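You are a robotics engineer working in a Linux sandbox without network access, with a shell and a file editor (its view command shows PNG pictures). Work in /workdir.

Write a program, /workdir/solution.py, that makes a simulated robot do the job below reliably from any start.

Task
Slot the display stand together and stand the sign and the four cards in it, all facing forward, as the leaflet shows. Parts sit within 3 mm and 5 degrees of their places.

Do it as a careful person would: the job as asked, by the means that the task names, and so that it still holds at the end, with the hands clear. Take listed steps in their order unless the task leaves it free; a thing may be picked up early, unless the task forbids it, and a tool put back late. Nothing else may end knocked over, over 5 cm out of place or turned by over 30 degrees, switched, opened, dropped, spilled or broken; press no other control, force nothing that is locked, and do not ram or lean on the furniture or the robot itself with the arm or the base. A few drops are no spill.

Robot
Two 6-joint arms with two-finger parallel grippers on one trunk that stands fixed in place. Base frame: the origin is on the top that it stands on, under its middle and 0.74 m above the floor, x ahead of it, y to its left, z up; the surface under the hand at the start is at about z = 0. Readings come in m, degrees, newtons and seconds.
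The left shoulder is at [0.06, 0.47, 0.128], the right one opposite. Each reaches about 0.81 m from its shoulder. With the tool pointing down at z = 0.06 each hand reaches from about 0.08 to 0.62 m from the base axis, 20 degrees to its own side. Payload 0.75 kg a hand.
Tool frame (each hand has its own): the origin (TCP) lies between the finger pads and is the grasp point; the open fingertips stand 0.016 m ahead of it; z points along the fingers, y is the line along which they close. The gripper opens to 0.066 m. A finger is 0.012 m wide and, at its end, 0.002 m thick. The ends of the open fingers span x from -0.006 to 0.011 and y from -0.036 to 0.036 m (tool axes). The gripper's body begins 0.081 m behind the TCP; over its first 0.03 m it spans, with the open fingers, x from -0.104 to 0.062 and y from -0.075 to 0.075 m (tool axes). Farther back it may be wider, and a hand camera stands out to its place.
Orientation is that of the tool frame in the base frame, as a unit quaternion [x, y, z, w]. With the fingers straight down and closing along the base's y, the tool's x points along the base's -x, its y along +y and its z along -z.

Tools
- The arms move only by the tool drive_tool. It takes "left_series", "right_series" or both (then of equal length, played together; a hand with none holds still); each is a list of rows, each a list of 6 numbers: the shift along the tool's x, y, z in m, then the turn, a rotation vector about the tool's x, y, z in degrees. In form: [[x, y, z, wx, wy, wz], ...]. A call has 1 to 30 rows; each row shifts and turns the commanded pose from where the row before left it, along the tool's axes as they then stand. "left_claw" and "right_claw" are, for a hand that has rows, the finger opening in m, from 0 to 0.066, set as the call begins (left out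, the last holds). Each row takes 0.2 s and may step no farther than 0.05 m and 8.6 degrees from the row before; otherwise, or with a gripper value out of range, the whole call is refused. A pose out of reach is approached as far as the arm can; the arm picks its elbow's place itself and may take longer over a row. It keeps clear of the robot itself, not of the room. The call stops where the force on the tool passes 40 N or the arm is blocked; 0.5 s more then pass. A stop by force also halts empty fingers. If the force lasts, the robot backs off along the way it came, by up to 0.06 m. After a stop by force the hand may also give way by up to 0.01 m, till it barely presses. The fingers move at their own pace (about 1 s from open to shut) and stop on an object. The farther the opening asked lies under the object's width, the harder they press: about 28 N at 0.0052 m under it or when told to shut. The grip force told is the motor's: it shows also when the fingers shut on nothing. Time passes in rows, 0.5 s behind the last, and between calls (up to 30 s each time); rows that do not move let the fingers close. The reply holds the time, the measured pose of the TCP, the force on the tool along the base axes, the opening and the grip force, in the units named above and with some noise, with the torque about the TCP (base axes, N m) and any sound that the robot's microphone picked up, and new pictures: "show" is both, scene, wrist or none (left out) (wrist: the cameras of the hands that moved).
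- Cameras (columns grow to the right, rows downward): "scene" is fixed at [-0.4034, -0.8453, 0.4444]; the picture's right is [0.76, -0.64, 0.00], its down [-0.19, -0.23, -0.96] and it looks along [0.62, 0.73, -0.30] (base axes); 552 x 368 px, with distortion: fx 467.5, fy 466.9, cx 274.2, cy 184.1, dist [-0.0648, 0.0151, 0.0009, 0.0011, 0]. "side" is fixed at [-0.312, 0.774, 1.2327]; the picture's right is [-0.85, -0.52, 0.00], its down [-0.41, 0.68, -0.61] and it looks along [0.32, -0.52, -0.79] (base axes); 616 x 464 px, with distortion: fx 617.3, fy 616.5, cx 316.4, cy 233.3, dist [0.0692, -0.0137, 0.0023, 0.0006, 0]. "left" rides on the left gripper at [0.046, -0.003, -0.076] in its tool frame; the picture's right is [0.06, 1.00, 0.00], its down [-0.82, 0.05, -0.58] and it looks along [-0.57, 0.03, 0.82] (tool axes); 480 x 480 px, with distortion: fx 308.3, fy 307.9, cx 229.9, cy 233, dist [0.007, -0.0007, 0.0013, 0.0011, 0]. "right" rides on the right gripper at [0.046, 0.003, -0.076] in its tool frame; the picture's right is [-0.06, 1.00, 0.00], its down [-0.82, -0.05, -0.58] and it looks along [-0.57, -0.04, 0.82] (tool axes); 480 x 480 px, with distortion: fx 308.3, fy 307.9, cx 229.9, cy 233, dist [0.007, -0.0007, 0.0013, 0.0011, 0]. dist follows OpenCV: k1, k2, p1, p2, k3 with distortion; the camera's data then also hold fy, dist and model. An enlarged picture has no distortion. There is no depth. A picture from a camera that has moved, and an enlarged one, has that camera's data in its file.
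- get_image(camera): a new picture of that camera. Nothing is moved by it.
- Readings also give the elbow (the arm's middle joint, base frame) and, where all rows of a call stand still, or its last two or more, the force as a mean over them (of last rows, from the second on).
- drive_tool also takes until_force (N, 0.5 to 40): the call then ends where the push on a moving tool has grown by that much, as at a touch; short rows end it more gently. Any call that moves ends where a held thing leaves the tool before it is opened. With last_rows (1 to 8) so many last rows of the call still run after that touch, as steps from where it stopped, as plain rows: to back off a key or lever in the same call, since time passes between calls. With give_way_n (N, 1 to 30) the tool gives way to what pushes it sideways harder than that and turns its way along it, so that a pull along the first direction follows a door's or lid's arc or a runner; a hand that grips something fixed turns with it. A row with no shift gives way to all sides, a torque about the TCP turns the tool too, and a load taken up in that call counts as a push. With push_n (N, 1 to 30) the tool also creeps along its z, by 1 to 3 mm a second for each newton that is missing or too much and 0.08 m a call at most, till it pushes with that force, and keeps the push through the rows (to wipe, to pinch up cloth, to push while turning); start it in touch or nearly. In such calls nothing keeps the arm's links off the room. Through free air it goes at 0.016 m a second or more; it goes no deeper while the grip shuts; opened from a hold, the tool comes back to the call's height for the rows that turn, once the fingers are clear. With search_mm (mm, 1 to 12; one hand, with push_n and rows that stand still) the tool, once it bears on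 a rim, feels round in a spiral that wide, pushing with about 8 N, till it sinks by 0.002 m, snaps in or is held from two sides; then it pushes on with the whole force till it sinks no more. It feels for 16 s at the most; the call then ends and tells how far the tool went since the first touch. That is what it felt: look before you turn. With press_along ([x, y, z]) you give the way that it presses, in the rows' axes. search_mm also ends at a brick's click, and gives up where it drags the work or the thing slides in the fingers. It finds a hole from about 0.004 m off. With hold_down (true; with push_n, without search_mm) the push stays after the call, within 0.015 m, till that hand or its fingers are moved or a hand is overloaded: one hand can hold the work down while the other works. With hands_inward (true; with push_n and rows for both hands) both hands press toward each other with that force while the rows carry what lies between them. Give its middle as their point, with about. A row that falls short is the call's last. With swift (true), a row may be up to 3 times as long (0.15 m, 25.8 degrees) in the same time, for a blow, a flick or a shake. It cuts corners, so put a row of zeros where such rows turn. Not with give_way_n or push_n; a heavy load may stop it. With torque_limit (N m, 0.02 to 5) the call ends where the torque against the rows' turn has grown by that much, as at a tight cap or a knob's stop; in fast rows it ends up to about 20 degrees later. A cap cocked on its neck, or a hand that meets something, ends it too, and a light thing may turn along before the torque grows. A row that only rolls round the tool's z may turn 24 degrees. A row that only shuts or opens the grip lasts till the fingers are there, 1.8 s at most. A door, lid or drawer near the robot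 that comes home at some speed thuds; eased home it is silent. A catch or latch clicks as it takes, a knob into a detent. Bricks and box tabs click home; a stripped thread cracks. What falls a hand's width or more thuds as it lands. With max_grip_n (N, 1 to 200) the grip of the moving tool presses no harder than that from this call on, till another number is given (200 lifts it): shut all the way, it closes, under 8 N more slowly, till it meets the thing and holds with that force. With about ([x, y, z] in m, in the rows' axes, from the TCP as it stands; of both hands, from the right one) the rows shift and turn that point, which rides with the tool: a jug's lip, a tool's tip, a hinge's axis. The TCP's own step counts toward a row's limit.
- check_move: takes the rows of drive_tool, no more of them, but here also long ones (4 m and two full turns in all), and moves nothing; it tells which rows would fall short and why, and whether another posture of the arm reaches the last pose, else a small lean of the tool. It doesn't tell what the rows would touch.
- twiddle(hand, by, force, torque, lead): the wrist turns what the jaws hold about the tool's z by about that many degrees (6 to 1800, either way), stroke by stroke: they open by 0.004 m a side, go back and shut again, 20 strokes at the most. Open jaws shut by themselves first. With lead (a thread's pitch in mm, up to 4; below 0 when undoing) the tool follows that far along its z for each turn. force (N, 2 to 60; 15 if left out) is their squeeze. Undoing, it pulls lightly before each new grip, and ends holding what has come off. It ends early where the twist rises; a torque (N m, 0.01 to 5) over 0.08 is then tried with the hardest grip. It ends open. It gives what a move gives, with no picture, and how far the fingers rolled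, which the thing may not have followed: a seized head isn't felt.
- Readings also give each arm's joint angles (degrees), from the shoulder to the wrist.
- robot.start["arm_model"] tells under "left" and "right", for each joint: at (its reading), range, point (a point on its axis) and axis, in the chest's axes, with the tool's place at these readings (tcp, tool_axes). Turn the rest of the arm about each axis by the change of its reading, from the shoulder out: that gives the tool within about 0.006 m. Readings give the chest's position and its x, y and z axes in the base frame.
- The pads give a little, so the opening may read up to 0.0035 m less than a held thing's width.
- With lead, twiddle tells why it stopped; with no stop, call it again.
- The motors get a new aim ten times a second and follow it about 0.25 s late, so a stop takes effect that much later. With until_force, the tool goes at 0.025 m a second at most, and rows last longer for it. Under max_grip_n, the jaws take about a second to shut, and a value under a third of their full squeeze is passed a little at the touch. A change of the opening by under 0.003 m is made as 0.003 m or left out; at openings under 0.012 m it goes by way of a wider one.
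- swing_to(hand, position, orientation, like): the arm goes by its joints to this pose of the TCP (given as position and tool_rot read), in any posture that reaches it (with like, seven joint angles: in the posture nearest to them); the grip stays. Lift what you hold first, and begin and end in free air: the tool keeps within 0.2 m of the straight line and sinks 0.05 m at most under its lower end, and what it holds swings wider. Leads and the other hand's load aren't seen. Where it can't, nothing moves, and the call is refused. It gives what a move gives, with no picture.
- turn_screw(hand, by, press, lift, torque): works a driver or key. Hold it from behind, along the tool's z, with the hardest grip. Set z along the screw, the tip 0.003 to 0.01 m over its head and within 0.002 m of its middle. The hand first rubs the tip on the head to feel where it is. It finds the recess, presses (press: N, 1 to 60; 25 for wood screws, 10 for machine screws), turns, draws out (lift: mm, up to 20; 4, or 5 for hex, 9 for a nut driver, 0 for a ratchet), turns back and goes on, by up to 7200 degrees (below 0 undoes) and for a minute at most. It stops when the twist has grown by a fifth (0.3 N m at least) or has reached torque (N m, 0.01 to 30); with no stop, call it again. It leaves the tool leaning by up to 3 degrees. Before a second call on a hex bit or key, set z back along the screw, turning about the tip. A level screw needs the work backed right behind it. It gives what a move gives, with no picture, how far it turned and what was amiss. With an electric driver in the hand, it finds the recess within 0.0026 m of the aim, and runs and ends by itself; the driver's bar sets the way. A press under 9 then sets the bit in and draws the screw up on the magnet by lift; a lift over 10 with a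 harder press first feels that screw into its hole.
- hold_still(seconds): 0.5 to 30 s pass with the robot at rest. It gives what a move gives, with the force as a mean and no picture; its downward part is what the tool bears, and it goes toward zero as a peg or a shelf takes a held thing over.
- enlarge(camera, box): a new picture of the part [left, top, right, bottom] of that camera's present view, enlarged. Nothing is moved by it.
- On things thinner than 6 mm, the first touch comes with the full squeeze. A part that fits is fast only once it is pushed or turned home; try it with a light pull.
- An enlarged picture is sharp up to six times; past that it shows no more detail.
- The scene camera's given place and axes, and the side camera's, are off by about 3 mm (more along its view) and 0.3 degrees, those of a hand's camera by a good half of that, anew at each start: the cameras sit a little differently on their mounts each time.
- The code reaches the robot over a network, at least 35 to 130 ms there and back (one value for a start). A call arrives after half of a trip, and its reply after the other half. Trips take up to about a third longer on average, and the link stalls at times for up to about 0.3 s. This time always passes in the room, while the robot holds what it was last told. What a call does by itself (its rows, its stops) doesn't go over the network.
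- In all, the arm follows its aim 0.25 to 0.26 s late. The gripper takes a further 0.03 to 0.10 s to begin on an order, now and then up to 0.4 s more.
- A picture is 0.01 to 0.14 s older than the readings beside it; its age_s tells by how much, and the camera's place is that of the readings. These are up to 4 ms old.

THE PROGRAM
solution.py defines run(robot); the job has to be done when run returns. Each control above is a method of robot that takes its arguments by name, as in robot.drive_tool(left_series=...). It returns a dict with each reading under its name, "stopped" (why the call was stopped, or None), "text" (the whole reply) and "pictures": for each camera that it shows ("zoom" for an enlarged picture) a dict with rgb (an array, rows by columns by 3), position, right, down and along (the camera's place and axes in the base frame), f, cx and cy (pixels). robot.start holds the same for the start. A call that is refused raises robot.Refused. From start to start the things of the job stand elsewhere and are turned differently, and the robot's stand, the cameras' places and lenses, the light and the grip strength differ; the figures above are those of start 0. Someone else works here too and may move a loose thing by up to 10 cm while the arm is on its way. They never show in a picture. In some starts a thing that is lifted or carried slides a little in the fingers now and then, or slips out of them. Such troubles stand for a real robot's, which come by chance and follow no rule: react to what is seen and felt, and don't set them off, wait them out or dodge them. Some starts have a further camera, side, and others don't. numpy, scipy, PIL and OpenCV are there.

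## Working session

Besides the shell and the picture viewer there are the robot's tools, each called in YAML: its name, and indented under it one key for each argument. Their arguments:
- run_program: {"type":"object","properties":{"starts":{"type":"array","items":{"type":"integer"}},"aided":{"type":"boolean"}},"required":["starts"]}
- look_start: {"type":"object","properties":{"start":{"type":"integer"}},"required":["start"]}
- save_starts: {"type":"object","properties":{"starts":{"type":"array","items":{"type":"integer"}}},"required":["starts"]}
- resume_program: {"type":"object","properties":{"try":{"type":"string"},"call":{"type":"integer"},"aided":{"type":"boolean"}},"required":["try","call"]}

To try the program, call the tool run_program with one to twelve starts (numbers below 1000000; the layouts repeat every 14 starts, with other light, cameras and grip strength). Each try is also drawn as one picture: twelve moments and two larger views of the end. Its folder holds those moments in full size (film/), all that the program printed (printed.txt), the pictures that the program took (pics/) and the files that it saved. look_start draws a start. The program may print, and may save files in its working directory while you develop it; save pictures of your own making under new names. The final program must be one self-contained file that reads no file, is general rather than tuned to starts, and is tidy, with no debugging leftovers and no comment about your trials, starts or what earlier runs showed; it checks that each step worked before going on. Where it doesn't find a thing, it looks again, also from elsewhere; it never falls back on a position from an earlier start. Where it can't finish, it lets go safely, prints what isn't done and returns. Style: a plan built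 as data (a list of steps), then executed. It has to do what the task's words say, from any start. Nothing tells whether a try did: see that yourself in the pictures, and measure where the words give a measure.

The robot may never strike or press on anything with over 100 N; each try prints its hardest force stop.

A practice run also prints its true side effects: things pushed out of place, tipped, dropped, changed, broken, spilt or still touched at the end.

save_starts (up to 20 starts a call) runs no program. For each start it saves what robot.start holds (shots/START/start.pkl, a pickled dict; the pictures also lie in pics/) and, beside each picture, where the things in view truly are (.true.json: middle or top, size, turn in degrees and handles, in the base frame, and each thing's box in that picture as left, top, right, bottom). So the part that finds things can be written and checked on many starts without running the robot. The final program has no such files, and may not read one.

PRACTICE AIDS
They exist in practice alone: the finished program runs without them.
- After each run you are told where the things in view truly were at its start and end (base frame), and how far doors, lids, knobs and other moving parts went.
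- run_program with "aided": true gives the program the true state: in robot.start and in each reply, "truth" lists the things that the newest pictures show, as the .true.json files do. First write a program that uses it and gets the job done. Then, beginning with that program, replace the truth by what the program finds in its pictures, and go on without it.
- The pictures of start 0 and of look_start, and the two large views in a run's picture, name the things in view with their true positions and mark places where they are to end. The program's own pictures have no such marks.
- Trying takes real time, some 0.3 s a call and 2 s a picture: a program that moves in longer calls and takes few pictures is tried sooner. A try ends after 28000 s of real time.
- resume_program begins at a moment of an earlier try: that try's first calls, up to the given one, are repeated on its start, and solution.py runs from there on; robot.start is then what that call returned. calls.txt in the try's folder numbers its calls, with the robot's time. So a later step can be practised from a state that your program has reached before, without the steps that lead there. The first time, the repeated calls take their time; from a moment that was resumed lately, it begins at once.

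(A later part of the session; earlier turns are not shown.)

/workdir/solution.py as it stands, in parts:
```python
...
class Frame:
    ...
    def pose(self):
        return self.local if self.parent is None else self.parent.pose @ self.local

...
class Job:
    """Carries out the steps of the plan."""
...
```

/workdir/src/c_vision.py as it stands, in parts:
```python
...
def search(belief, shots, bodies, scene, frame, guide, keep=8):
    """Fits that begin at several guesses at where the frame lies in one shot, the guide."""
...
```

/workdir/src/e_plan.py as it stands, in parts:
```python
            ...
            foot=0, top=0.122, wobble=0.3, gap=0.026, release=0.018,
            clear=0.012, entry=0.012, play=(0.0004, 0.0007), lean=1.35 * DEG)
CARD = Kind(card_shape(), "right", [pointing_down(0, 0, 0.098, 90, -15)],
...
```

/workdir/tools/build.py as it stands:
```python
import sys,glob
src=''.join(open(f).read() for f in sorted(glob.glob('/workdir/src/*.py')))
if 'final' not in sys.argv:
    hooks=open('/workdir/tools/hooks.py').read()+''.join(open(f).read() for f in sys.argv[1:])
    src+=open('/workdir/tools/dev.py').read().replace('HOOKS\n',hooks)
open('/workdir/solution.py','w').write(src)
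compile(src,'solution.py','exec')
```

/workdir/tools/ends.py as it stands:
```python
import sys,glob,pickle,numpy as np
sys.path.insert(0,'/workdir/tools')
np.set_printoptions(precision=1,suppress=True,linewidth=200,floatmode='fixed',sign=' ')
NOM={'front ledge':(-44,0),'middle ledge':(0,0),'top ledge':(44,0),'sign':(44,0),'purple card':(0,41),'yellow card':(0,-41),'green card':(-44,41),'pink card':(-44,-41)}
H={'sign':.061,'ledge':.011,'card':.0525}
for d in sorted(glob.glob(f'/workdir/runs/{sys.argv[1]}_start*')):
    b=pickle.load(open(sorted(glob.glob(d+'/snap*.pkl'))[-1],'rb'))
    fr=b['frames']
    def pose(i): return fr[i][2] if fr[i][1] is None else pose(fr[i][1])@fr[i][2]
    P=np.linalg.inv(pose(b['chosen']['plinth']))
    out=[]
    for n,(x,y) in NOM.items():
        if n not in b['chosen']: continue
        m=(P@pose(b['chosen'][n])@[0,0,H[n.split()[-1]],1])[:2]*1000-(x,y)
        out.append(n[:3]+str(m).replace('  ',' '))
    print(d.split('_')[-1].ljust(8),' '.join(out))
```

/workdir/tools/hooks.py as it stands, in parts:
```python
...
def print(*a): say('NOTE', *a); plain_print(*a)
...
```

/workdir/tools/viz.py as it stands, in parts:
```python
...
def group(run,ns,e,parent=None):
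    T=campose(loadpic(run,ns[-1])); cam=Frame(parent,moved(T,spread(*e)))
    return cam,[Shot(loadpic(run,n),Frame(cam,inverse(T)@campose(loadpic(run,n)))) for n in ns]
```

```bash
cd /workdir; python3 scratch/truth026.py | cut -c1-150; python3 tools/ends.py 026; ls runs/032_start104 | grep -v "look\|snap"; cat tools/hooks.py | head -80
```

```text
true 14  fro[-0.1 -0.7] mid[ 0.2 -1.0] top[ 0.4 -0.3] sig[-0.6 -0.5] pur[ 0.5 -1.7] yel[ 0.2 -1.2] gre[-0.1 -0.5] pin[-0.2 -0.9] max 1.8
true 43  fro[-0.0 -0.3] mid[ 0.0 0.0] top[ 0.0 0.3] sig[-0.9 -0.7] pur[-0.1 0.0] yel[ 1.1 1.0] gre[-0.2 -0.3] pin[ 0.1 -0.4] max 1.5
true 44  fro[-0.2 -0.6] mid[ 0.0 0.0] top[ 0.3 -0.4] sig[-0.8 0.5] pur[-1.3 0.1] yel[-0.7 -0.3] gre[-0.5 -0.4] pin[ 0.1 -0.8] max 1.3
true 45  fro[-1.0 0.4] mid[-1.0 0.1] top[-1.0 -0.3] sig[-1.0 -1.3] pur[ 0.1 0.0] yel[-0.1 -0.0] gre[-0.9 0.4] pin[-1.2 0.3] max 1.6
true 46  fro[-0.5 -0.8] mid[ 0.0 0.0] top[-0.6 -0.0] sig[ 0.4 -0.2] pur[-0.2 0.4] yel[-2.7 -0.0] gre[ 0.1 -1.5] pin[-0.2 -0.3] max 2.7
true 47  fro[-0.0 0.3] mid[ 0.0 0.0] top[ 0.0 -0.3] sig[-1.9 0.8] pur[ 1.1 -0.0] yel[-0.1 -0.0] gre[ 0.2 1.4] pin[-0.2 0.3] max 2.1
true 48  fro[ 0.8 0.2] mid[ 1.0 0.1] top[ 1.2 -0.1] sig[-0.8 -0.2] pur[ 0.4 0.2] yel[ 0.5 0.9] gre[ 0.2 0.3] pin[ 0.4 0.0] max 1.2
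true 49  fro[-0.0 -0.2] mid[ 0.0 0.0] top[-0.0 -0.8] sig[-2.0 -0.7] pur[ 0.7 -0.0] yel[ 1.3 -0.0] gre[ 1.7 0.7] pin[ 1.3 -0.3] max 2.1
true 5   fro[-0.1 -0.7] mid[-0.1 -1.0] top[ 0.0 -0.3] sig[-1.0 -1.3] pur[ 0.1 -1.0] yel[ 0.9 -0.1] gre[-0.9 -0.6] pin[-0.2 0.3] max 1.6
true 50  fro[ 0.0 0.0] mid[ 0.0 0.0] top[ 0.0 0.0] sig[-1.0 -1.0] pur[ 0.0 1.0] yel[ 0.0 0.0] gre[ 0.0 0.0] pin[ 0.0 0.0] max 1.4
true 51  fro[ 1.0 0.0] mid[ 1.0 0.0] top[ 1.0 0.0] sig[ 0.0 0.0] pur[ 0.0 0.0] yel[ 1.0 0.0] gre[ 0.0 0.0] pin[ 1.0 0.0] max 1.0
true 52  fro[ 1.0 1.0] mid[ 1.1 0.9] top[ 0.1 -0.1] sig[-0.9 -0.0] pur[-0.1 1.1] yel[ 1.2 0.8] gre[ 0.8 1.1] pin[ 2.2 1.8] max 2.8
start14  fro[ 0.3 -0.4] mid[-0.1 -0.5] top[ 0.1 -0.5] sig[-0.8 -0.1] pur[ 0.1 -2.0] yel[-0.3 -0.5] gre[-0.4 -1.6] pin[-0.6 -0.8]
start43  fro[-0.0 -0.2] mid[ 0.3 -0.1] top[-0.3 -0.4] sig[-1.6 -1.4] pur[ 0.2 -0.0] yel[ 0.7 0.7] gre[ 0.4 -0.1] pin[ 0.3 0.2]
start44  fro[-0.2 -0.0] mid[-0.4 -0.3] top[-0.3 -0.4] sig[-0.8 -0.3] pur[-1.3 -0.4] yel[-0.6 0.2] gre[-0.3 0.2] pin[-1.2 0.5]
start45  fro[-0.8 0.4] mid[-0.5 0.2] top[-0.7 -0.2] sig[-0.9 -0.9] pur[ 0.1 -0.1] yel[ 0.1 0.8] gre[-1.0 0.8] pin[-0.5 0.7]
start46  fro[-0.6 -0.5] mid[-0.6 0.1] top[-0.5 0.1] sig[ 0.0 0.1] pur[ 0.3 -1.2] yel[-2.3 0.5] gre[-0.8 -1.2] pin[-0.7 -0.8]
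start47  fro[ 0.4 0.1] mid[ 0.5 0.2] top[-0.1 0.2] sig[-1.9 0.7] pur[ 0.8 -0.3] yel[ 0.9 0.6] gre[ 0.5 0.9] pin[ 0.5 0.2]
start48  fro[ 0.3 -0.4] mid[ 0.1 0.0] top[ 0.3 -0.3] sig[-1.7 -0.5] pur[ 0.5 -1.1] yel[-0.0 0.6] gre[-0.0 -0.1] pin[ 0.7 -0.4]
start49  fro[-0.3 0.2] mid[ 0.2 -0.1] top[-0.2 -0.5] sig[-2.6 -0.8] pur[ 0.3 -0.2] yel[ 0.3 0.8] gre[ 1.6 0.7] pin[-0.8 1.6]
start5   fro[-0.1 -0.1] mid[ 0.3 -0.5] top[-0.0 -0.5] sig[-2.0 -1.0] pur[ 0.3 -1.1] yel[ 0.7 0.2] gre[-0.6 -0.2] pin[-0.3 -0.1]
start50  fro[-0.2 -0.1] mid[-0.2 -0.0] top[-0.4 0.1] sig[-2.0 -0.5] pur[ 0.2 0.2] yel[ 0.3 0.5] gre[-0.1 -0.2] pin[-0.4 0.3]
start51  fro[ 0.2 -0.1] mid[ 0.5 -0.1] top[ 0.3 -0.1] sig[-1.4 -0.6] pur[ 0.2 -0.4] yel[ 1.4 2.1] gre[ 0.0 0.1] pin[ 0.6 0.3]
start52  fro[ 0.6 0.2] mid[ 0.2 0.1] top[ 0.3 -0.3] sig[-1.7 -0.8] pur[ 0.2 0.3] yel[ 0.6 0.8] gre[ 0.2 0.9] pin[ 1.7 0.9]
calls.txt
film
film.png
log.txt
moves.pkl
pics
printed.txt
solution.py
r1 = lambda v: np.round(v, 1).tolist()
wrap(Job, 'do', None, lambda j, step: (say('=====', step.name), snap(j)))
wrap(Job, 'finish', None, lambda j: (say('===== finish'), snap(j)))
wrap(Job, 'straighten', None, lambda j, s: (say('===== straighten', s.name), snap(j)))
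wrap(World, 'find', None, lambda w, p, *v: v or say('===== FIND', p.name))
wrap(Job, 'recover', None, lambda j, s: (say('===== recover'), snap(j)))
wrap(Job, 'turn_over', None, lambda j, s: (say('===== turn', j.roll(s) / DEG), snap(j)))
wrap(World, 'hunt', lambda w, r, s, l, n: say('  hunt', r1(six(twist(l.pose))), f'{time.process_time() - DEV["t0"]:.0f}s'), lambda w, *a: DEV.update(t0=time.process_time()))
plain_print = print
def print(*a): say('NOTE', *a); plain_print(*a)
wrap(Job, 'inspect', lambda j, r: say('  leans', {s.name: r1(j.offset(s)[4] / DEG) for s in j.done if s.kind.lean}))
wrap(Arm, 'move', lambda a, r, goal, *x, **k: say('  move', a.side, r1(goal[:3, 3] * 1000), 'err', r1(six(twist(inverse(goal) @ a.hand.pose)))))
wrap(Arm, 'grip', lambda a, r, o: say('  grip', o, a.opening, DEV['last'][a.side + '_finger_force']))
wrap(Job, 'sight', lambda j, r, s: say('  offset', r1(six(j.offset(s))), *(('inhand', r1(six(twist(s.kind.grasps[0] @ j.chosen[s.name].local)))) if j.chosen[s.name].parent is j.arms[s.kind.side].hand else ())))
wrap(Arm, 'line_up', lambda a, r, f, g, p: say('  line_up', r1(six(a.course(f, g)[1])), 'z', r1((f.pose - g)[2, 3] * 1000)))
wrap(Job, 'enter', lambda j, r, s, sh: say('  enter', r, sh))
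wrap(Arm, 'lower', lambda a, r, f, g: say('  lower', r1(six(twist(inverse(g) @ f.pose))), 'goal z', r1(g[2, 3] * 1000)))
wrap(Arm, 'gauge', lambda a, r, s: say('  gauge', a.side, r1(six(twist(inverse(a.mount) @ a.camera.local))), 'jaws', r1(six(twist(a.jaws.local)))))
```

```bash
cd /workdir; for r in 026 027 028 029 030 031 032; do for d in runs/${r}_start*; do echo -n "$(basename $d | sed 's/_start/:/') "; grep -h "leans" $d/log.txt | python3 -c "
import sys,re
s=[eval(re.search(r'\{.*\}',l).group()).get('sign') for l in sys.stdin]
o=[]
for v in s:
    if not o or (v is not None and abs(v-o[-1])>0.45): o.append(v)
    else: o[-1]=v
print(o,end='; ')"; done; echo; done
```

```text
026:14 [3.0, -0.7]; 026:43 [6.3, -0.7]; 026:44 [-5.2, 6.2, -0.0]; 026:45 [-4.9, 0.3]; 026:46 [4.1, -1.8, 0.9]; 026:47 [5.4, -1.9, 3.4, 5.4, -1.7, 1.6, -1.2]; 026:48 [3.3, -1.3]; 026:49 [5.0, -1.0]; 026:5 [2.4, -0.9]; 026:50 [-1.5, 5.5, -0.6]; 026:51 [2.5, -0.6]; 026:52 [5.6, -1.0]; 
027:53 [0.3]; 027:54 [-0.9, 5.6, 0.1]; 027:55 [5.6, -1.1, 5.6, -0.6]; 027:56 [3.1, -1.4, 0.6]; 027:57 [-4.9, 1.1]; 027:58 [-5.4, 0.8]; 027:59 [5.4, -0.7]; 027:60 [-4.6, 1.1]; 027:61 [0.1]; 027:62 [-5.2, 1.0]; 027:63 []; 027:64 []; 
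028:63 [-5.5, 0.9]; 028:64 [5.3, -0.5]; 028:65 [5.8, -5.2, 1.8, 0.1]; 028:66 [0.2]; 028:67 [1.8, -0.5]; 028:68 [5.5, -0.9]; 
029:69 [-5.6, -0.2, 1.4, 2.0, -1.0]; 029:70 [-1.6, 1.1]; 029:71 [-0.4]; 029:72 [0.2]; 029:73 [-5.2, 0.9]; 029:74 [-5.1, 1.4, -1.1]; 029:75 [-5.3, 1.5, -0.6]; 029:76 [0.0, 1.7, -3.3, 1.0]; 029:77 [5.5, 3.1, -2.8, 0.6]; 029:78 [-4.9, 0.2]; 029:79 [2.0, -0.6]; 029:80 [2.6, -1.0]; 
030:81 [-4.0, 1.1]; 030:82 [-5.0, 2.7, 0.1]; 030:83 [0.3]; 030:84 [4.4, 5.3, -0.7]; 030:85 [-5.3, 0.9]; 030:86 [-0.5, -3.6, 1.0]; 030:87 [0.2]; 030:88 [-5.1, 1.3]; 030:89 [0.3]; 030:90 [1.2]; 030:91 [5.3, -0.7]; 030:92 []; 
031:100 [-2.8, 0.9]; 031:101 [-5.0, 0.9]; 031:102 [3.5, -1.4, 2.0, -1.1]; 031:103 [-5.1, 2.1, -0.1]; 031:92 [1.6, 5.2, -1.8, 1.7, -1.4, 1.8, 0.0]; 031:93 [-4.9, 2.0, -1.0]; 031:94 [-2.1, 0.1]; 031:95 [0.1, 1.9, -0.9]; 031:96 [-5.3, 2.2, -0.8]; 031:97 [-2.4, 2.1, -1.4, 0.1]; 031:98 [-5.4, 0.1]; 031:99 [-2.2, 1.9, -1.0]; 
032:104 [1.3]; 032:105 [5.5, -0.5]; 032:106 [5.3, -0.7]; 032:107 [2.3, -0.2]; 032:108 [-3.2, 0.6]; 032:109 [-3.8, 1.1]; 032:110 [-5.1, 2.5, -1.5, 1.1]; 032:111 [-4.9, 1.2]; 032:112 [1.0]; 032:113 [-5.3, 1.4, -1.0]; 032:114 [-0.2]; 032:115 [5.4, -1.4, 0.9]; 
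```

```bash
cd /workdir; awk '/===== sign/,/===== purple/' runs/032_start114/log.txt | cut -c1-210 | grep -v "grip \|  move" | head -90
```

```text
[163] ===== sign
[165] look33 OK 1.7s z2=7 plin:70/44 chee:70/29 chee:69/24 ledg:76/55 ledg:76/54 ledg:78/51 *sign:76/58 yell:79/22 gree:85/20 mv [1.5, -1.7, 0.8, -0.3, 0.1, 0.1]
[175] look34 OK 2.7s z2=20 plin:59/29 chee:76/24 chee:69/57 ledg:66/85 ledg:61/155 *ledg:74/220 *sign:82/203 mv [-0.7, -0.0, -6.1, -0.2, 0.1, -0.1]
[175]   offset [-11.9, -9.8, 24.0, -0.9, 0.7, 0.4] inhand [-0.8, 1.0, -5.0, 0.1, 0.4, 0.1]
[180] look35 OK 2.6s z2=6 plin:61/23 chee:74/25 chee:65/63 ledg:66/70 ledg:60/146 *ledg:66/220 *sign:79/214 mv [-0.0, 0.2, -0.0, 0.0, -0.0, -0.0]
[180]   offset [-0.8, 4.3, 26.7, 1.3, 0.1, 0.1] inhand [-1.0, 1.4, -4.6, 0.2, 0.4, 0.2]
[181]   line_up [0.2, 0.3, 0.1, 0.1, -0.0, -0.1] z 13.4
[182]   lower [-1.7, -2.7, 3.4, -1.2, -0.0, 0.5] goal z 106.5
[184]   line_up [0.3, 0.6, 0.1, 0.1, -0.1, -0.0] z 0.6
[185]   lower [-0.7, -1.2, 4.5, -1.1, -0.2, -0.0] goal z 105.5
[190]   line_up [0.4, 0.6, 0.1, 0.1, -0.1, 0.0] z 0.6
[191]   lower [-0.3, -1.3, 5.5, -1.2, -0.3, -0.0] goal z 104.5
[196]   line_up [0.1, -0.3, -0.0, -0.1, -0.0, -0.0] z 0.4
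[197]   lower [0.1, -0.9, 6.5, -1.1, -0.5, 0.0] goal z 103.5
[199]   line_up [-0.3, 0.4, 0.1, 0.1, 0.0, 0.2] z 0.4
[200]   lower [0.9, 0.4, 7.3, -1.0, -0.6, -0.2] goal z 102.5
[206]   line_up [0.3, 0.3, 0.1, 0.1, -0.1, 0.2] z 0.2
[207]   lower [-0.4, -0.8, 8.2, -1.3, -0.3, -0.0] goal z 101.5
[209] look36 OK 2.2s z2=36 WIDE plin:39/27 chee:48/26 chee:62/61 ledg:64/83 ledg:55/153 *ledg:74/175 *sign:75/214 mv [-0.6, 1.1, 0.3, 0.7, 0.3, 0.3]
[209]   offset [-0.9, -2.5, 12.5, -0.6, -0.0, 0.1] inhand [-1.8, 1.7, -3.5, 0.9, 0.7, 0.6]
[209]   enter False 0
[215] look37 OK 2.5s z2=32 plin:48/27 chee:71/28 chee:66/65 ledg:64/73 ledg:60/164 *ledg:43/218 *sign:78/220 mv [0.3, 0.3, 0.2, 0.1, -0.2, -0.3]
[215]   offset [1.6, 2.5, 16.7, 0.1, -0.3, 0.1] inhand [-1.4, 2.8, -4.0, 1.1, 0.6, 0.4]
[217]   line_up [-0.1, -0.3, -0.0, -0.1, 0.0, 0.0] z 3.3
[218]   lower [-1.5, 0.2, 3.6, -0.6, 0.4, 0.0] goal z 106.5
[220]   line_up [-0.3, 0.0, -0.0, 0.0, 0.1, -0.0] z -0.5
[221]   lower [0.6, 0.2, 3.4, -0.8, -0.0, -0.0] goal z 105.5
[222]   line_up [-0.2, -0.1, -0.0, -0.0, 0.0, 0.1] z -1.1
[223]   lower [0.1, 0.2, 3.8, -1.0, 0.2, -0.1] goal z 104.5
[223]   line_up [-0.1, -0.3, -0.0, -0.0, 0.0, 0.1] z -1.2
[224]   lower [-1.0, 0.2, 4.5, -1.1, 0.4, -0.0] goal z 103.5
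[225]   line_up [-0.0, -0.4, -0.1, -0.1, -0.0, 0.1] z -1.3
[226]   lower [0.1, 1.9, 5.7, -0.9, 0.1, 0.1] goal z 102.5
[229]   line_up [0.0, 0.2, 0.0, 0.0, -0.0, -0.0] z -1.6
[230]   lower [-0.3, -1.2, 6.3, -1.6, 0.2, 0.0] goal z 101.5
[232] look38 OK 2.3s z2=30 WIDE plin:43/29 chee:49/27 chee:42/52 ledg:64/84 ledg:61/155 *ledg:64/158 *sign:75/219 mv [0.1, 5.2, 0.5, 3.1, 0.3, 0.1]
[232]   offset [-1.1, 1.4, 10.7, 1.5, 0.5, -0.2] inhand [-2.2, 7.6, -2.8, 4.1, 1.0, 0.4]
[232]   enter False 0
[236] look39 OK 2.2s z2=27 WIDE plin:54/29 chee:75/24 chee:65/64 ledg:64/85 ledg:60/157 *ledg:47/239 *sign:80/215 mv [0.2, 0.5, -0.2, 0.1, -0.3, -0.1]
[236]   offset [1.4, 3.0, 20.1, 0.1, -0.1, 0.1] inhand [-1.5, 8.8, -3.6, 4.3, 0.6, 0.4]
[238]   line_up [-0.0, 0.4, 0.0, 0.1, 0.0, -0.1] z 6.3
[239]   lower [1.1, 2.1, 4.0, -0.5, 0.4, 0.1] goal z 106.5
[245]   line_up [-0.5, -0.1, -0.0, -0.0, 0.1, 0.0] z 0.9
[246]   lower [0.7, 1.3, 4.7, -0.9, 0.5, 0.1] goal z 105.5
[247]   line_up [-0.2, 0.4, 0.0, 0.1, 0.0, 0.0] z 0.5
[248]   lower [-0.1, -1.0, 5.5, -1.3, 0.6, 0.0] goal z 104.5
[249]   line_up [0.1, -0.6, -0.1, -0.1, -0.0, -0.0] z 0.5
[250]   lower [0.4, 2.3, 6.4, -0.8, 0.5, -0.1] goal z 103.5
[253]   line_up [0.3, 0.4, 0.0, 0.1, -0.0, -0.2] z -1.6
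[254]   lower [-0.4, 2.1, 5.2, -1.0, 0.7, 0.0] goal z 102.5
[257]   line_up [0.4, -0.6, -0.1, -0.1, -0.1, 0.1] z -1.6
[258]   lower [-0.3, -0.1, 6.4, -1.5, 0.7, -0.1] goal z 101.5
[260] look40 OK 2.4s z2=35 WIDE plin:44/30 chee:47/26 chee:58/42 ledg:64/91 *ledg:60/158 ledg:73/160 *sign:76/216 mv [0.6, 5.1, 0.7, 3.1, -0.2, 0.0]
[260]   offset [-1.1, 1.7, 10.6, 1.6, 0.7, -0.1] inhand [-1.4, 12.4, -2.3, 7.4, 0.5, 0.4]
[260]   enter False 0.0013
[264] look41 OK 2.4s z2=28 WIDE plin:50/32 chee:71/31 chee:60/42 ledg:64/95 ledg:57/157 *ledg:58/222 *sign:79/221 mv [-0.4, 0.4, 0.1, 0.1, -0.1, -0.1]
[264]   offset [1.5, 3.8, 14.6, -0.1, -0.0, 0.1] inhand [-1.1, 14.0, -2.6, 7.4, 0.4, 0.4]
[270]   line_up [0.2, -0.7, -0.1, -0.1, -0.0, -0.0] z 0.7
[271]   lower [-0.2, -0.8, 3.8, -1.0, 0.2, 0.0] goal z 106.5
[272]   line_up [-0.3, -0.1, -0.0, -0.0, 0.0, -0.0] z 0.6
[273]   lower [0.5, 1.2, 4.5, -0.8, 0.1, 0.0] goal z 105.5
[276]   line_up [-0.1, 0.4, 0.0, 0.1, 0.0, -0.0] z 0.6
[277]   lower [0.3, 0.8, 5.3, -0.9, 0.2, -0.1] goal z 104.5
[279]   line_up [-0.3, -0.4, -0.0, -0.1, 0.0, 0.1] z 0.4
[280]   lower [-0.2, 0.3, 6.3, -1.0, 0.3, -0.0] goal z 103.5
[280]   line_up [0.2, -0.3, -0.0, -0.1, -0.0, 0.0] z 0.3
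[281]   lower [-0.4, -0.2, 7.4, -1.0, 0.4, 0.0] goal z 102.5
[285]   line_up [0.1, -0.4, -0.0, -0.1, -0.0, 0.0] z 0.2
[286]   lower [-0.1, -1.2, 8.1, -1.4, 0.3, 0.2] goal z 101.5
[288] look42 OK 2.3s z2=19 WIDE plin:51/32 chee:74/26 chee:63/41 ledg:63/98 ledg:60/160 *ledg:58/232 *sign:73/221 mv [0.2, 2.9, 0.4, 1.8, 0.2, -0.0]
[288]   offset [2.0, 2.7, 12.7, 0.4, 0.6, 0.1] inhand [-1.7, 17.6, -2.0, 9.3, 0.6, 0.3]
[288]   enter False -0.0013
[288] NOTE sign, attempt 1: the sign does not go in
[288] ===== recover
[289] ===== FIND plinth
[291]   gauge left [1.7, 0.7, -2.9, 0.1, 0.1, 0.0] jaws [-0.4, -0.1, 0.3, -0.1, -0.1, 0.0]
[291] look43 OK 1.8s z2=13 WIDE *plin:66/51 chee:68/18 *chee:61/44 *ledg:76/79 *ledg:73/76 *ledg:70/85 sign:29/60 yell:58/21 gree:57/19 pink:69/23 purp:66/20 mv [-0.7, -0.7, 1.3, -0.1, -0.2, 0.3]
[295] look44 OK 2.0s z2=32 plin:15/32 chee:79/22 chee:41/39 ledg:47/94 ledg:35/154 *ledg:62/233 *sign:71/207 mv [-0.0, -0.5, -1.7, -0.2, -0.4, -0.2]
[295]   offset [-12.4, -8.5, 32.5, -0.3, 0.2, -0.2] inhand [-2.0, 16.2, -2.2, 8.8, 0.8, 0.3]
[299] look45 OK 2.2s z2=10 plin:14/31 chee:71/28 chee:43/40 ledg:27/100 ledg:38/157 *ledg:41/244 *sign:76/219 mv [0.2, -0.1, 0.4, -0.0, -0.2, 0.0]
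[299]   offset [1.0, 0.8, 18.2, 0.1, -0.2, 0.1] inhand [-1.5, 15.6, -2.0, 8.8, 0.6, 0.2]
[304]   line_up [0.2, -0.4, -0.0, -0.1, -0.0, 0.2] z 6.8
[305]   lower [-0.8, -2.4, 3.3, -1.0, -0.2, -0.1] goal z 106.5
[308]   line_up [0.1, 0.6, 0.0, 0.1, -0.0, -0.2] z -3.6
[309]   lower [-0.0, -0.5, 0.2, -1.1, -0.4, 0.2] goal z 105.5
[312] look46 OK 2.5s z2=6 plin:16/31 chee:70/37 chee:49/45 ledg:26/97 *ledg:49/183 ledg:53/174 *sign:77/167 mv [0.4, -0.2, -0.1, -0.0, 0.1, -0.0]
[312]   offset [1.0, -0.0, -0.2, 0.1, -0.1, 0.2] inhand [-1.7, 15.1, -2.0, 8.7, 0.7, 0.2]
[312]   enter True 0
[317] look47 OK 0.7s z2=4 plin:59/30 chee:77/36 chee:69/64 ledg:67/89 ledg:61/181 *ledg:73/181 *sign:80/218 mv [0.4, -0.0, -0.1, 0.2, 0.9, 0.3]
[317]   offset [0.3, 0.5, -0.1, 0.2, 0.9, 0.3]
```

```bash
cd /workdir; awk '/===== green/,/===== pink/' runs/032_start109/log.txt | cut -c1-250 | head -40
```

```text
[276] ===== green card
[277]   move right [69.8, -302.4, 150.3] err [-1.6, -0.2, 1.7, 0.0, 0.5, 0.3]
[278]   grip 0.066 0.0658 0.1
[279] look50 OK 1.5s z2=5 plin:63/39 chee:71/23 chee:44/16 ledg:76/54 ledg:76/36 *gree:69/40 pink:72/11 mv [-0.6, -1.1, 0.1, 0.2, -0.0, 0.1]
[280]   move right [69.7, -302.8, 144.2] err [-0.0, -0.3, 1.1, 0.2, 0.5, 0.2]
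[281]   move right [69.7, -302.8, 138.2] err [-0.1, -1.0, 0.0, 0.1, -0.1, -0.3]
[284]   move right [69.7, -302.8, 107.2] err [-0.0, 0.2, -0.2, 0.1, 0.1, 0.1]
[285]   grip 0 0.0006 33.5
[286]   move right [69.7, -302.3, 132.6] err [-0.4, 0.7, 0.9, -0.1, 0.1, -0.3]
[287]   move right [125.7, 20.0, 170.5] err [0.4, 2.2, 1.2, 0.1, 0.4, 0.1]
[289] look51 OK 2.0s z2=7 plin:52/83 chee:70/37 chee:63/80 *ledg:66/230 ledg:76/138 ledg:61/16 *gree:82/141 mv [1.6, -0.9, -1.5, -0.4, -0.4, 0.1]
[289]   offset [-14.0, -8.1, 32.9, 1.4, -0.5, -0.1] inhand [0.5, -0.2, -1.3, -0.3, -0.3, -0.1]
[290]   move right [136.4, 25.8, 159.5] err [-0.1, 0.6, -0.8, -0.1, -0.1, -0.1]
[291]   move right [137.4, 25.8, 154.5] err [-1.3, -0.0, -1.3, 0.0, -0.1, -0.0]
[293] look52 OK 2.0s z2=4 plin:52/90 chee:69/51 chee:62/70 *ledg:69/231 ledg:78/145 ledg:72/19 *gree:79/144 mv [0.1, 0.0, 0.4, 0.0, 0.1, -0.0]
[293]   offset [-0.3, 0.7, 20.3, 2.1, -0.1, 0.0] inhand [0.4, -0.4, -1.1, -0.3, -0.2, -0.1]
[298]   line_up [-0.1, -0.3, -0.1, -0.1, 0.1, -0.2] z 5.2
[299]   lower [1.5, 0.3, -0.8, -0.8, 0.1, -0.1] goal z 46.3
[302] look53 FAIL 2.0s z2=12 plin:44/84 chee:68/53 chee:58/73 *ledg:29/219 ledg:74/142 ledg:71/12 *gree:85/120 mv [0.2, -0.0, -0.2, -0.0, -0.0, -0.0]
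[302] look54 FAIL 3.8s z2=12 plin:44/84 chee:68/53 chee:58/73 *ledg:29/219 ledg:74/142 ledg:71/12 *gree:85/120 mv [0.2, -0.0, -0.2, -0.0, -0.0, -0.0]
[302] NOTE green card, attempt 1: the green card or the stand is not where it should be
[302] ===== recover
[303]   move right [137.3, 26.5, 170.7] err [-1.7, -1.4, -7.2, 0.2, -0.7, 0.0]
[303] ===== FIND plinth
[304]   move left [170.0, 200.0, 260.0] err [-0.5, -0.3, -1.8, -0.1, -0.3, -0.2]
[305]   gauge left [1.6, 0.6, 1.2, -0.1, 0.1, 0.0] jaws [-0.2, -0.1, 0.0, -0.0, 0.0, 0.0]
[305] look55 FAIL 1.8s z2=13 WIDE *plin:66/50 chee:62/14 *chee:57/44 *ledg:68/70 *ledg:69/55 *ledg:60/50 *sign:54/49 gree:61/27 pink:68/23 *purp:39/30 mv [-0.3, -0.3, 1.0, -0.4, -0.1, -0.1]
[305] look56 OK 2.2s z2=13 WIDE *plin:66/50 chee:62/14 *chee:58/44 *ledg:69/69 *ledg:69/55 *ledg:60/50 *sign:54/49 gree:61/27 pink:69/23 *purp:37/30 mv [-0.3, -0.3, 1.1, -0.4, -0.1, -0.1]
[306]   move left [-5.3, 184.6, 200.0] err [-0.5, 0.0, 1.5, -0.3, 0.1, 0.1]
[307]   move right [126.3, 21.9, 171.0] err [-0.5, -0.3, 0.1, 0.2, -0.0, 0.3]
[309] look57 OK 1.6s z2=12 plin:51/82 chee:69/43 chee:64/79 *ledg:69/244 ledg:75/127 ledg:71/17 *gree:84/141 mv [1.0, 0.1, 0.1, -0.2, -0.3, 0.1]
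[309]   offset [-10.3, -3.6, 35.0, 2.0, -0.4, -0.3] inhand [0.5, -0.4, -1.0, -0.4, -0.3, -0.1]
[310]   move right [136.0, 26.8, 159.2] err [-0.1, 0.8, -1.3, 0.3, -0.1, 0.3]
[311]   move right [137.0, 26.9, 154.2] err [0.2, -0.4, 1.0, -0.3, 0.2, 0.0]
[313] look58 OK 1.5s z2=5 plin:53/85 chee:72/49 chee:62/73 *ledg:69/236 ledg:76/140 ledg:66/17 *gree:80/147 mv [0.3, 0.5, 0.2, 0.1, 0.1, 0.0]
[313]   offset [-0.4, -0.0, 17.4, 1.9, 0.1, 0.1] inhand [0.4, -0.3, -1.1, -0.3, -0.2, -0.1]
[315]   line_up [0.1, -0.1, -0.0, -0.0, 0.0, -0.2] z 2.9
[316]   lower [0.4, -0.5, -1.5, -0.8, 0.6, 0.2] goal z 46.2
[319] look59 OK 1.7s z2=8 plin:46/80 chee:71/55 chee:64/75 *ledg:69/223 ledg:75/141 ledg:81/10 *gree:84/119 mv [0.1, -0.3, 0.2, -0.0, 0.1, -0.0]
[319]   offset [-0.1, -0.7, 1.1, 2.1, -0.0, 0.0] inhand [0.4, -0.1, -1.3, -0.3, -0.2, -0.1]
```

```bash
cd /workdir; python3 - <<'E'
import glob,re,collections
C=collections.defaultdict(list)
for d in sorted(glob.glob('runs/02[6-9]_start*')+glob.glob('runs/03*_start*')):
    cur=None;n={}
    for l in open(d+'/log.txt'):
        m=re.search(r'===== (\w+ (?:cheek|ledge|card)|sign)$',l.strip())
        if m: cur=m.group(1);n[cur]=0
        if 'enter False' in l: n[cur]+=1
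    for k,v in n.items(): C[k].append((v,d[5:].replace('_start',':')))
for k,v in C.items(): print(k,len(v),sorted(collections.Counter(x for x,_ in v).items()),[t for x,t in v if x>=2])
E
```

```text
right cheek 78 [(0, 69), (1, 9)] []
left cheek 78 [(0, 78)] []
front ledge 78 [(0, 78)] []
middle ledge 77 [(0, 72), (1, 5)] []
top ledge 76 [(0, 67), (1, 8), (2, 1)] ['028:65']
sign 76 [(0, 66), (1, 6), (2, 3), (4, 1)] ['026:46', '029:74', '030:90', '032:114']
purple card 76 [(0, 70), (1, 5), (36, 1)] ['027:63']
yellow card 75 [(0, 73), (1, 2)] []
green card 75 [(0, 65), (1, 9), (2, 1)] ['029:71']
pink card 75 [(0, 73), (1, 2)] []
```

```bash
cd /workdir; sed -i 's/lean=1.35 \* DEG/lean=1.15 * DEG/' src/e_plan.py; grep -n "lean=" src/e_plan.py; ls exp; cat tools/dev.py | head -70
```

```text
32:            clear=0.012, entry=0.012, play=(0.0004, 0.0007), lean=1.15 * DEG)
35:            clear=0.012, entry=0.012, play=(0.0004, 0.0007), lean=0.95 * DEG)
drops.py
short1.py
turn1.py


# ---- development hooks (not part of the final program)
import pickle, time, traceback, copy
from PIL import Image
np.set_printoptions(precision=2, suppress=True, linewidth=220, floatmode='fixed', sign=' ')
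LOG = []; DEV = dict(calls=0, looks=0, job=None)
def say(*a): LOG.append(f"[{DEV['calls']}] " + ' '.join(str(x) for x in a))
def six(t): return np.r_[t[:3] * 1000, t[3:] / DEG]
def overlay(shot, bodies, scene):
    im = np.clip(shot.raw, 0, 255).astype(np.uint8).copy()
    for b in bodies:
        e = visible_edges(shot, b, scene, 9)
        if not len(e['index']): continue
        o, s = edge_candidates(shot, e, np.full(len(e['index']), 4.))
        noise = np.hypot(0.6, 0.12e-3 * shot.f / e["points"][:, 2])
        m = (s * np.exp(-0.25 * (o / noise[:, None]) ** 2)).max(1)
        for u, mm in zip(e['pixels'], m):
            cv2.circle(im, tuple(np.int32(np.round(u * 16))), 14, (0, 255, 0) if mm > 0.4 else (255, 0, 0), -1, cv2.LINE_AA, 4)
    return im[::-1, ::-1]
def wrap(cls, name, after=None, before=None):
    old = getattr(cls, name)
    def new(self, *a, **k):
        if before: before(self, *a, **k)
        r = old(self, *a, **k)
        if after: after(self, r, *a, **k)
        return r
    setattr(cls, name, new)
wrap(Shot, '__init__', lambda s, r, p, c: setattr(s, 'raw', p['rgb']))
def frames_of(j): return list(dict.fromkeys([*j.belief.frames, *j.world.scene]))
def dump_state(j, shots=(), wanted=(), doubts=()):
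    frames = frames_of(j); ix = lambda f: None if f is None else frames.index(f)
    return dict(start=DEV['start'], chosen={k: ix(f) for k, f in j.chosen.items()}, done=[s.name for s in j.done], calls=DEV['calls'], looks=DEV['looks'], home=j.home and (ix(j.home[0]), j.home[1]),
                arms={s: {k: copy.deepcopy(v) for k, v in a.__dict__.items() if isinstance(v, (np.ndarray, float, int, type(None))) and k != 'robot'} for s, a in j.arms.items()},
                frames=[(f.name, ix(f.parent), f.local.copy(), getattr(f, 'angles', None), getattr(f, 'errors', None)) for f in frames],
                cover=j.belief.cover.copy(), found=[ix(f) for f in j.world.found], wanted=[ix(f) for f in wanted],
                doubts=[[ix(x) if isinstance(x, Frame) else x for x in d] for d in doubts],
                shots=[(ix(s.camera), s.f, s.centre, cv2.imencode('.png', s.raw)[1]) for s in shots])
def before_fit(w, shots, wanted, doubts):
    DEV['t'] = time.process_time(); DEV['prior'] = [inverse(shots[0].camera.pose) @ x.pose for x in wanted]
    DEV['blob'] = dump_state(DEV['job'], shots, wanted, doubts); DEV['belief'] = w.belief
def after_fit(w, f, shots, wanted, doubts):
    DEV['looks'] += 1; n = DEV['looks']; f.place(f.state)
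    DEV['line'] = (f'{time.process_time() - DEV["t"]:.1f}s z2={f.state @ f.state:.0f}' + (' WIDE ' if f.belief is not w.belief else ' ')
        + ' '.join(f"{'*' if b in wanted else ''}{b.name[:4]}:{f.support[b] * 100:.0f}/{f.seen[b]}" for b in f.bodies)
        + (f" mv {six(twist(inverse(DEV['prior'][0]) @ inverse(shots[0].camera.pose) @ wanted[0].pose)).round(1).tolist()}" if wanted else ''))
    Image.fromarray(np.concatenate([overlay(s, f.bodies, w.scene) for s in shots], 1)).save(f'look{n:03d}.jpg', quality=92)
    f.place(0 * f.state); pickle.dump(DEV['blob'], open(f'look{n:03d}.pkl', 'wb'))
wrap(World, 'best_fit', after_fit, before_fit)
wrap(World, 'look', lambda w, ok, *a, **k: say(f"look{DEV['looks']}", 'OK' if ok else 'FAIL', DEV['line']))
wrap(Job, '__init__', lambda j, r, robot: DEV.update(job=j))
def snap(j, *a):
    pickle.dump(dump_state(j), open(f"snap{DEV['calls']:04d}.pkl", 'wb'))
def fill(j, b):
    for a in j.arms.values(): a.expect_drift()
    fr = frames_of(j)
    for f, (name, p, local, ang, err) in zip(fr, b['frames']):
        f.name = name; f.parent = None if p is None else fr[p]; f.local = local
        if ang is not None: f.angles = ang; f.shift(err)
    j.belief.cover = b['cover']; j.world.found = {fr[i] for i in b['found']}; j.chosen = {k: fr[i] for k, i in b['chosen'].items()}
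    j.done = [s for s in PLAN if s.name in b['done']]
    if b.get('home'): j.home = (None if b['home'][0] is None else fr[b['home'][0]], b['home'][1])
    for s, d in b['arms'].items(): j.arms[s].__dict__.update(d)
    return fr
def restore(robot, path):
    b = pickle.load(open(path, 'rb')); robot.start = DEV['start'] = b['start']; DEV.update(calls=b['calls'], looks=b['looks'])
    j = Job(robot); fill(j, b)
    return j
MOVES = []
def before_follow(a, path, *x, **k): DEV['f'] = (a.joints.angles.copy(), a.aim.copy(), a.bias.copy())
```

```bash
cd /workdir; cat > exp/giveup.py <<'E'

ATTEMPTS = 2
_enter = Job.enter
def _never(j, step, shift):
    x = j.world.plinth.pose[0, 3]
    name = "left cheek" if x < 0.16 else "sign" if x < 0.175 else "yellow card"
    return False if step.name == name else _enter(j, step, shift)
Job.enter = _never
E
python3 tools/build.py exp/giveup.py; tail -30 solution.py
```

```text
wrap(Job, 'recover', None, lambda j, s: (say('===== recover'), snap(j)))
wrap(Job, 'turn_over', None, lambda j, s: (say('===== turn', j.roll(s) / DEG), snap(j)))
wrap(World, 'hunt', lambda w, r, s, l, n: say('  hunt', r1(six(twist(l.pose))), f'{time.process_time() - DEV["t0"]:.0f}s'), lambda w, *a: DEV.update(t0=time.process_time()))
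plain_print = print
def print(*a): say('NOTE', *a); plain_print(*a)
wrap(Job, 'inspect', lambda j, r: say('  leans', {s.name: r1(j.offset(s)[4] / DEG) for s in j.done if s.kind.lean}))
wrap(Arm, 'move', lambda a, r, goal, *x, **k: say('  move', a.side, r1(goal[:3, 3] * 1000), 'err', r1(six(twist(inverse(goal) @ a.hand.pose)))))
wrap(Arm, 'grip', lambda a, r, o: say('  grip', o, a.opening, DEV['last'][a.side + '_finger_force']))
wrap(Job, 'sight', lambda j, r, s: say('  offset', r1(six(j.offset(s))), *(('inhand', r1(six(twist(s.kind.grasps[0] @ j.chosen[s.name].local)))) if j.chosen[s.name].parent is j.arms[s.kind.side].hand else ())))
wrap(Arm, 'line_up', lambda a, r, f, g, p: say('  line_up', r1(six(a.course(f, g)[1])), 'z', r1((f.pose - g)[2, 3] * 1000)))
wrap(Job, 'enter', lambda j, r, s, sh: say('  enter', r, sh))
wrap(Arm, 'lower', lambda a, r, f, g: say('  lower', r1(six(twist(inverse(g) @ f.pose))), 'goal z', r1(g[2, 3] * 1000)))
wrap(Arm, 'gauge', lambda a, r, s: say('  gauge', a.side, r1(six(twist(inverse(a.mount) @ a.camera.local))), 'jaws', r1(six(twist(a.jaws.local)))))

ATTEMPTS = 2
_enter = Job.enter
def _never(j, step, shift):
    x = j.world.plinth.pose[0, 3]
    name = "left cheek" if x < 0.16 else "sign" if x < 0.175 else "yellow card"
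    return False if step.name == name else _enter(j, step, shift)
Job.enter = _never
plain_run = run
def run(robot):
    if 'arm_model' in robot.start: DEV['start'] = {k: v if k != 'pictures' else {c: {a: b for a, b in p.items() if a != 'rgb'} for c, p in v.items()} for k, v in robot.start.items()}
    try: plain_run(Spy(robot))
    except Exception as e:
        say(traceback.format_exc()); print('EXC', repr(e)[:200])
    j = DEV['job']; snap(j); pickle.dump(MOVES, open('moves.pkl', 'wb'))
    for s, a in j.arms.items(): say(s, 'errors', a.joints.errors / DEG, 'mount', six(twist(inverse(a.mount) @ a.camera.local)), 'bias', (a.bias / DEG).ravel())
    open('log.txt', 'w').write('\n'.join(LOG) + '\n')
```

run_program:
  starts: [106,105,104]
  aided: true

```text
start 106: the program ran to its end; ended at 141 s after 75 calls; force stops 0; side effects: none; picture: runs/033_start106/film.png
truly, at the start (base frame, m): oak plinth middle [0.151, -0.011, 0.01], turned -90.0 degrees; stepped cheek middle [0.196, 0.266, 0.054], turned -91.0 degrees; stepped cheek middle [0.195, 0.196, 0.054], turned -91.0 degrees; slotted ledge middle [-0.016, 0.239, 0.019], turned -90.0 degrees; slotted ledge middle [0.039, 0.234, 0.019], turned -93.0 degrees; slotted ledge middle [0.095, 0.229, 0.019], turned -90.0 degrees; green stall card middle [0.064, -0.301, 0.061], turned -93.0 degrees; pink stall card middle [0.0, -0.191, 0.061], turned -93.0 degrees; purple stall card middle [-0.006, -0.297, 0.061], turned -93.0 degrees; yellow stall card middle [0.07, -0.195, 0.061], turned -93.0 degrees; stall sign middle [0.14, -0.252, 0.069], turned -93.0 degrees; lantern post middle [0.305, -0.517, 0.065], turned -90.0 degrees; lantern post middle [0.25, -0.517, 0.065], turned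 -90.0 degrees; lantern post middle [0.305, -0.573, 0.065], turned -90.0 degrees; purple lantern panel middle [0.356, -0.545, 0.057], turned -90.0 degrees; letter i type block middle [0.377, 0.495, 0.02], turned -98.0 degrees
truly, at the end (base frame, m): oak plinth middle [0.151, -0.011, 0.01], turned -90.0 degrees; stepped cheek middle [0.195, 0.266, 0.054], turned -91.0 degrees; stepped cheek middle [0.151, -0.071, 0.054], turned -90.0 degrees; slotted ledge middle [-0.017, 0.24, 0.019], turned -90.0 degrees; slotted ledge middle [0.039, 0.235, 0.019], turned -93.0 degrees; slotted ledge middle [0.095, 0.23, 0.019], turned -90.0 degrees; green stall card middle [0.064, -0.301, 0.061], turned -93.0 degrees; pink stall card middle [0.0, -0.191, 0.061], turned -93.0 degrees; purple stall card middle [-0.006, -0.297, 0.061], turned -93.0 degrees; yellow stall card middle [0.07, -0.195, 0.061], turned -93.0 degrees; stall sign middle [0.14, -0.252, 0.069], turned -93.0 degrees; stand parts board middle [0.115, 0.233, 0.01], turned -91.0 degrees; stall card rack middle [0.069, -0.248, 0.01], turned -93.0 degrees; crescent type block middle [0.249, 0.429, 0.02], turned -86.0 degrees; letter a type block middle [0.313, 0.429, 0.02], turned -93.0 degrees; letter b type block middle [0.377, 0.429, 0.02], turned -96.0 degrees
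left cheek, attempt 1: the left cheek does not go in
left cheek, attempt 2: the left cheek does not go in
Stopped: the left cheek could not be fitted
Not done: left cheek, front ledge, middle ledge, top ledge, sign, purple card, yellow card, green card, pink card

start 105: the program ran to its end; ended at 313 s after 195 calls; force stops 0; side effects: none; picture: runs/033_start105/film.png
truly, at the start (base frame, m): oak plinth middle [0.165, -0.013, 0.01], turned -89.0 degrees; stepped cheek middle [0.209, 0.27, 0.054], turned -94.0 degrees; stepped cheek middle [0.204, 0.2, 0.054], turned -94.0 degrees; slotted ledge middle [-0.005, 0.253, 0.019], turned -93.0 degrees; slotted ledge middle [0.051, 0.245, 0.019], turned -96.0 degrees; slotted ledge middle [0.107, 0.238, 0.019], turned -92.0 degrees; green stall card middle [0.081, -0.311, 0.061], turned -97.0 degrees; pink stall card middle [0.024, -0.198, 0.061], turned -97.0 degrees; purple stall card middle [0.011, -0.303, 0.061], turned -97.0 degrees; yellow stall card middle [0.094, -0.206, 0.061], turned -97.0 degrees; stall sign middle [0.16, -0.268, 0.069], turned -97.0 degrees; lantern post middle [0.305, -0.517, 0.065], turned -90.0 degrees; lantern post middle [0.25, -0.517, 0.065], turned -90.0 degrees; purple lantern panel middle [0.356, -0.545, 0.057], turned -90.0 degrees; lantern post middle [0.305, -0.573, 0.065], turned -90.0 degrees; green lantern panel middle [0.39, -0.545, 0.057], turned -90.0 degrees
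truly, at the end (base frame, m): oak plinth middle [0.165, -0.012, 0.01], turned -89.0 degrees; stepped cheek middle [0.164, 0.048, 0.054], turned -89.0 degrees; stepped cheek middle [0.166, -0.072, 0.054], turned -89.0 degrees; slotted ledge middle [0.208, -0.012, 0.098], turned -89.0 degrees; slotted ledge middle [0.164, -0.012, 0.068], turned -89.0 degrees; slotted ledge middle [0.12, -0.013, 0.038], turned -89.0 degrees; green stall card middle [0.081, -0.311, 0.06], turned -97.0 degrees; pink stall card middle [0.024, -0.197, 0.06], turned -97.0 degrees; purple stall card middle [0.011, -0.303, 0.06], turned -97.0 degrees; yellow stall card middle [0.094, -0.206, 0.06], turned -97.0 degrees; stall sign middle [0.16, -0.267, 0.069], turned -97.0 degrees; stall card rack middle [0.09, -0.259, 0.01], turned -97.0 degrees; green t-shirt middle [0.304, -0.292, 0.023], its own corners (two of the hem, then the upper outer ends) [[0.215, -0.312, 0.002], [0.285, -0.371, 0.015], [0.359, -0.38, 0.011], [0.269, -0.191, 0.001]], the middle of its top edge [0.411, -0.325, 0.014], 24% lying open; stand parts board middle [0.126, 0.241, 0.01], turned -93.0 degrees; lantern post middle [0.25, -0.517, 0.065], turned -90.0 degrees; lantern post middle [0.305, -0.517, 0.065], turned -90.0 degrees
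sign, attempt 1: the sign does not go in
sign, attempt 2: the sign does not go in
Stopped: the sign could not be fitted
Not done: sign, purple card, yellow card, green card, pink card

start 104: the program ran to its end; ended at 406 s after 272 calls; force stops 0; side effects: none; picture: runs/033_start104/film.png
truly, at the start (base frame, m): oak plinth middle [0.181, -0.008, 0.01], turned -95.0 degrees; stepped cheek middle [0.202, 0.288, 0.054], turned -83.0 degrees; stepped cheek middle [0.21, 0.219, 0.054], turned -83.0 degrees; slotted ledge middle [-0.005, 0.231, 0.019], turned -82.0 degrees; slotted ledge middle [0.051, 0.234, 0.019], turned -85.0 degrees; slotted ledge middle [0.107, 0.237, 0.019], turned -81.0 degrees; green stall card middle [0.08, -0.312, 0.061], turned -88.0 degrees; pink stall card middle [0.007, -0.208, 0.061], turned -88.0 degrees; purple stall card middle [0.01, -0.314, 0.061], turned -88.0 degrees; yellow stall card middle [0.077, -0.206, 0.061], turned -88.0 degrees; stall sign middle [0.152, -0.256, 0.069], turned -88.0 degrees; green t-shirt middle [0.304, -0.292, 0.023], its own corners (two of the hem, then the upper outer ends) [[0.215, -0.312, 0.002], [0.285, -0.371, 0.015], [0.359, -0.38, 0.011], [0.269, -0.191, 0.001]], the middle of its top edge [0.411, -0.325, 0.014], 24% lying open; display stand leaflet middle [0.572, -0.135, 0.133], turned -78.0 degrees; lantern post middle [0.305, -0.517, 0.065], turned -90.0 degrees; lantern post middle [0.25, -0.517, 0.065], turned -90.0 degrees; stand parts board middle [0.127, 0.244, 0.01], turned -83.0 degrees
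truly, at the end (base frame, m): oak plinth middle [0.181, -0.007, 0.01], turned -95.0 degrees; stepped cheek middle [0.187, 0.053, 0.054], turned -95.0 degrees; stepped cheek middle [0.176, -0.067, 0.054], turned -95.0 degrees; slotted ledge middle [0.226, -0.011, 0.098], turned -95.0 degrees; slotted ledge middle [0.182, -0.008, 0.068], turned -95.0 degrees; slotted ledge middle [0.138, -0.003, 0.038], turned -95.0 degrees; green stall card middle [0.08, -0.312, 0.06], turned -88.0 degrees; pink stall card middle [0.007, -0.208, 0.06], turned -88.0 degrees; purple stall card middle [0.186, 0.034, 0.12], turned -96.0 degrees; yellow stall card middle [0.077, -0.206, 0.06], turned -88.0 degrees; stall sign middle [0.228, -0.012, 0.158], turned -95.0 degrees; stall card rack middle [0.081, -0.259, 0.01], turned -88.0 degrees; stand parts board middle [0.127, 0.244, 0.01], turned -83.0 degrees; green t-shirt middle [0.304, -0.292, 0.023], its own corners (two of the hem, then the upper outer ends) [[0.215, -0.312, 0.002], [0.285, -0.371, 0.015], [0.359, -0.38, 0.011], [0.269, -0.191, 0.001]], the middle of its top edge [0.411, -0.325, 0.014], 24% lying open; lantern post middle [0.25, -0.517, 0.065], turned -90.0 degrees; lantern post middle [0.305, -0.517, 0.065], turned -90.0 degrees
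yellow card, attempt 1: the yellow card does not go in
yellow card, attempt 2: the yellow card does not go in
Stopped: the yellow card could not be fitted
Not done: sign, yellow card, green card, pink card
```

```bash
cd /workdir; python3 tools/build.py final; rm -rf old/src8; cp -r src old/src8; wc -l solution.py; awk 'length>120' solution.py | wc -l; grep -n "open(\|pickle\|truth\|DEV\|import " solution.py; python3 -m pyflakes solution.py 2>&1 | head; grep -n -i "start [0-9]\|trial\|earlier run\|debug\|todo" solution.py
```

```text
1478 solution.py
0
9:import copy
10:from contextlib import suppress
11:from dataclasses import dataclass
12:from functools import lru_cache
13:from itertools import permutations, product
15:import cv2
16:import numpy as np
17:from scipy.spatial.transform import Rotation
python3.13: No module named pyflakes
598:        trials = states[:, None] + random.standard_normal((len(states), 50, 6)) @ stride.T
599:        trials[:, 0] = states
600:        scores = rate(trials.reshape(-1, 6), maps).reshape(len(states), -1)
601:        states, scores = trials[np.arange(len(states)), scores.argmax(axis=1)], scores.max(axis=1)
```

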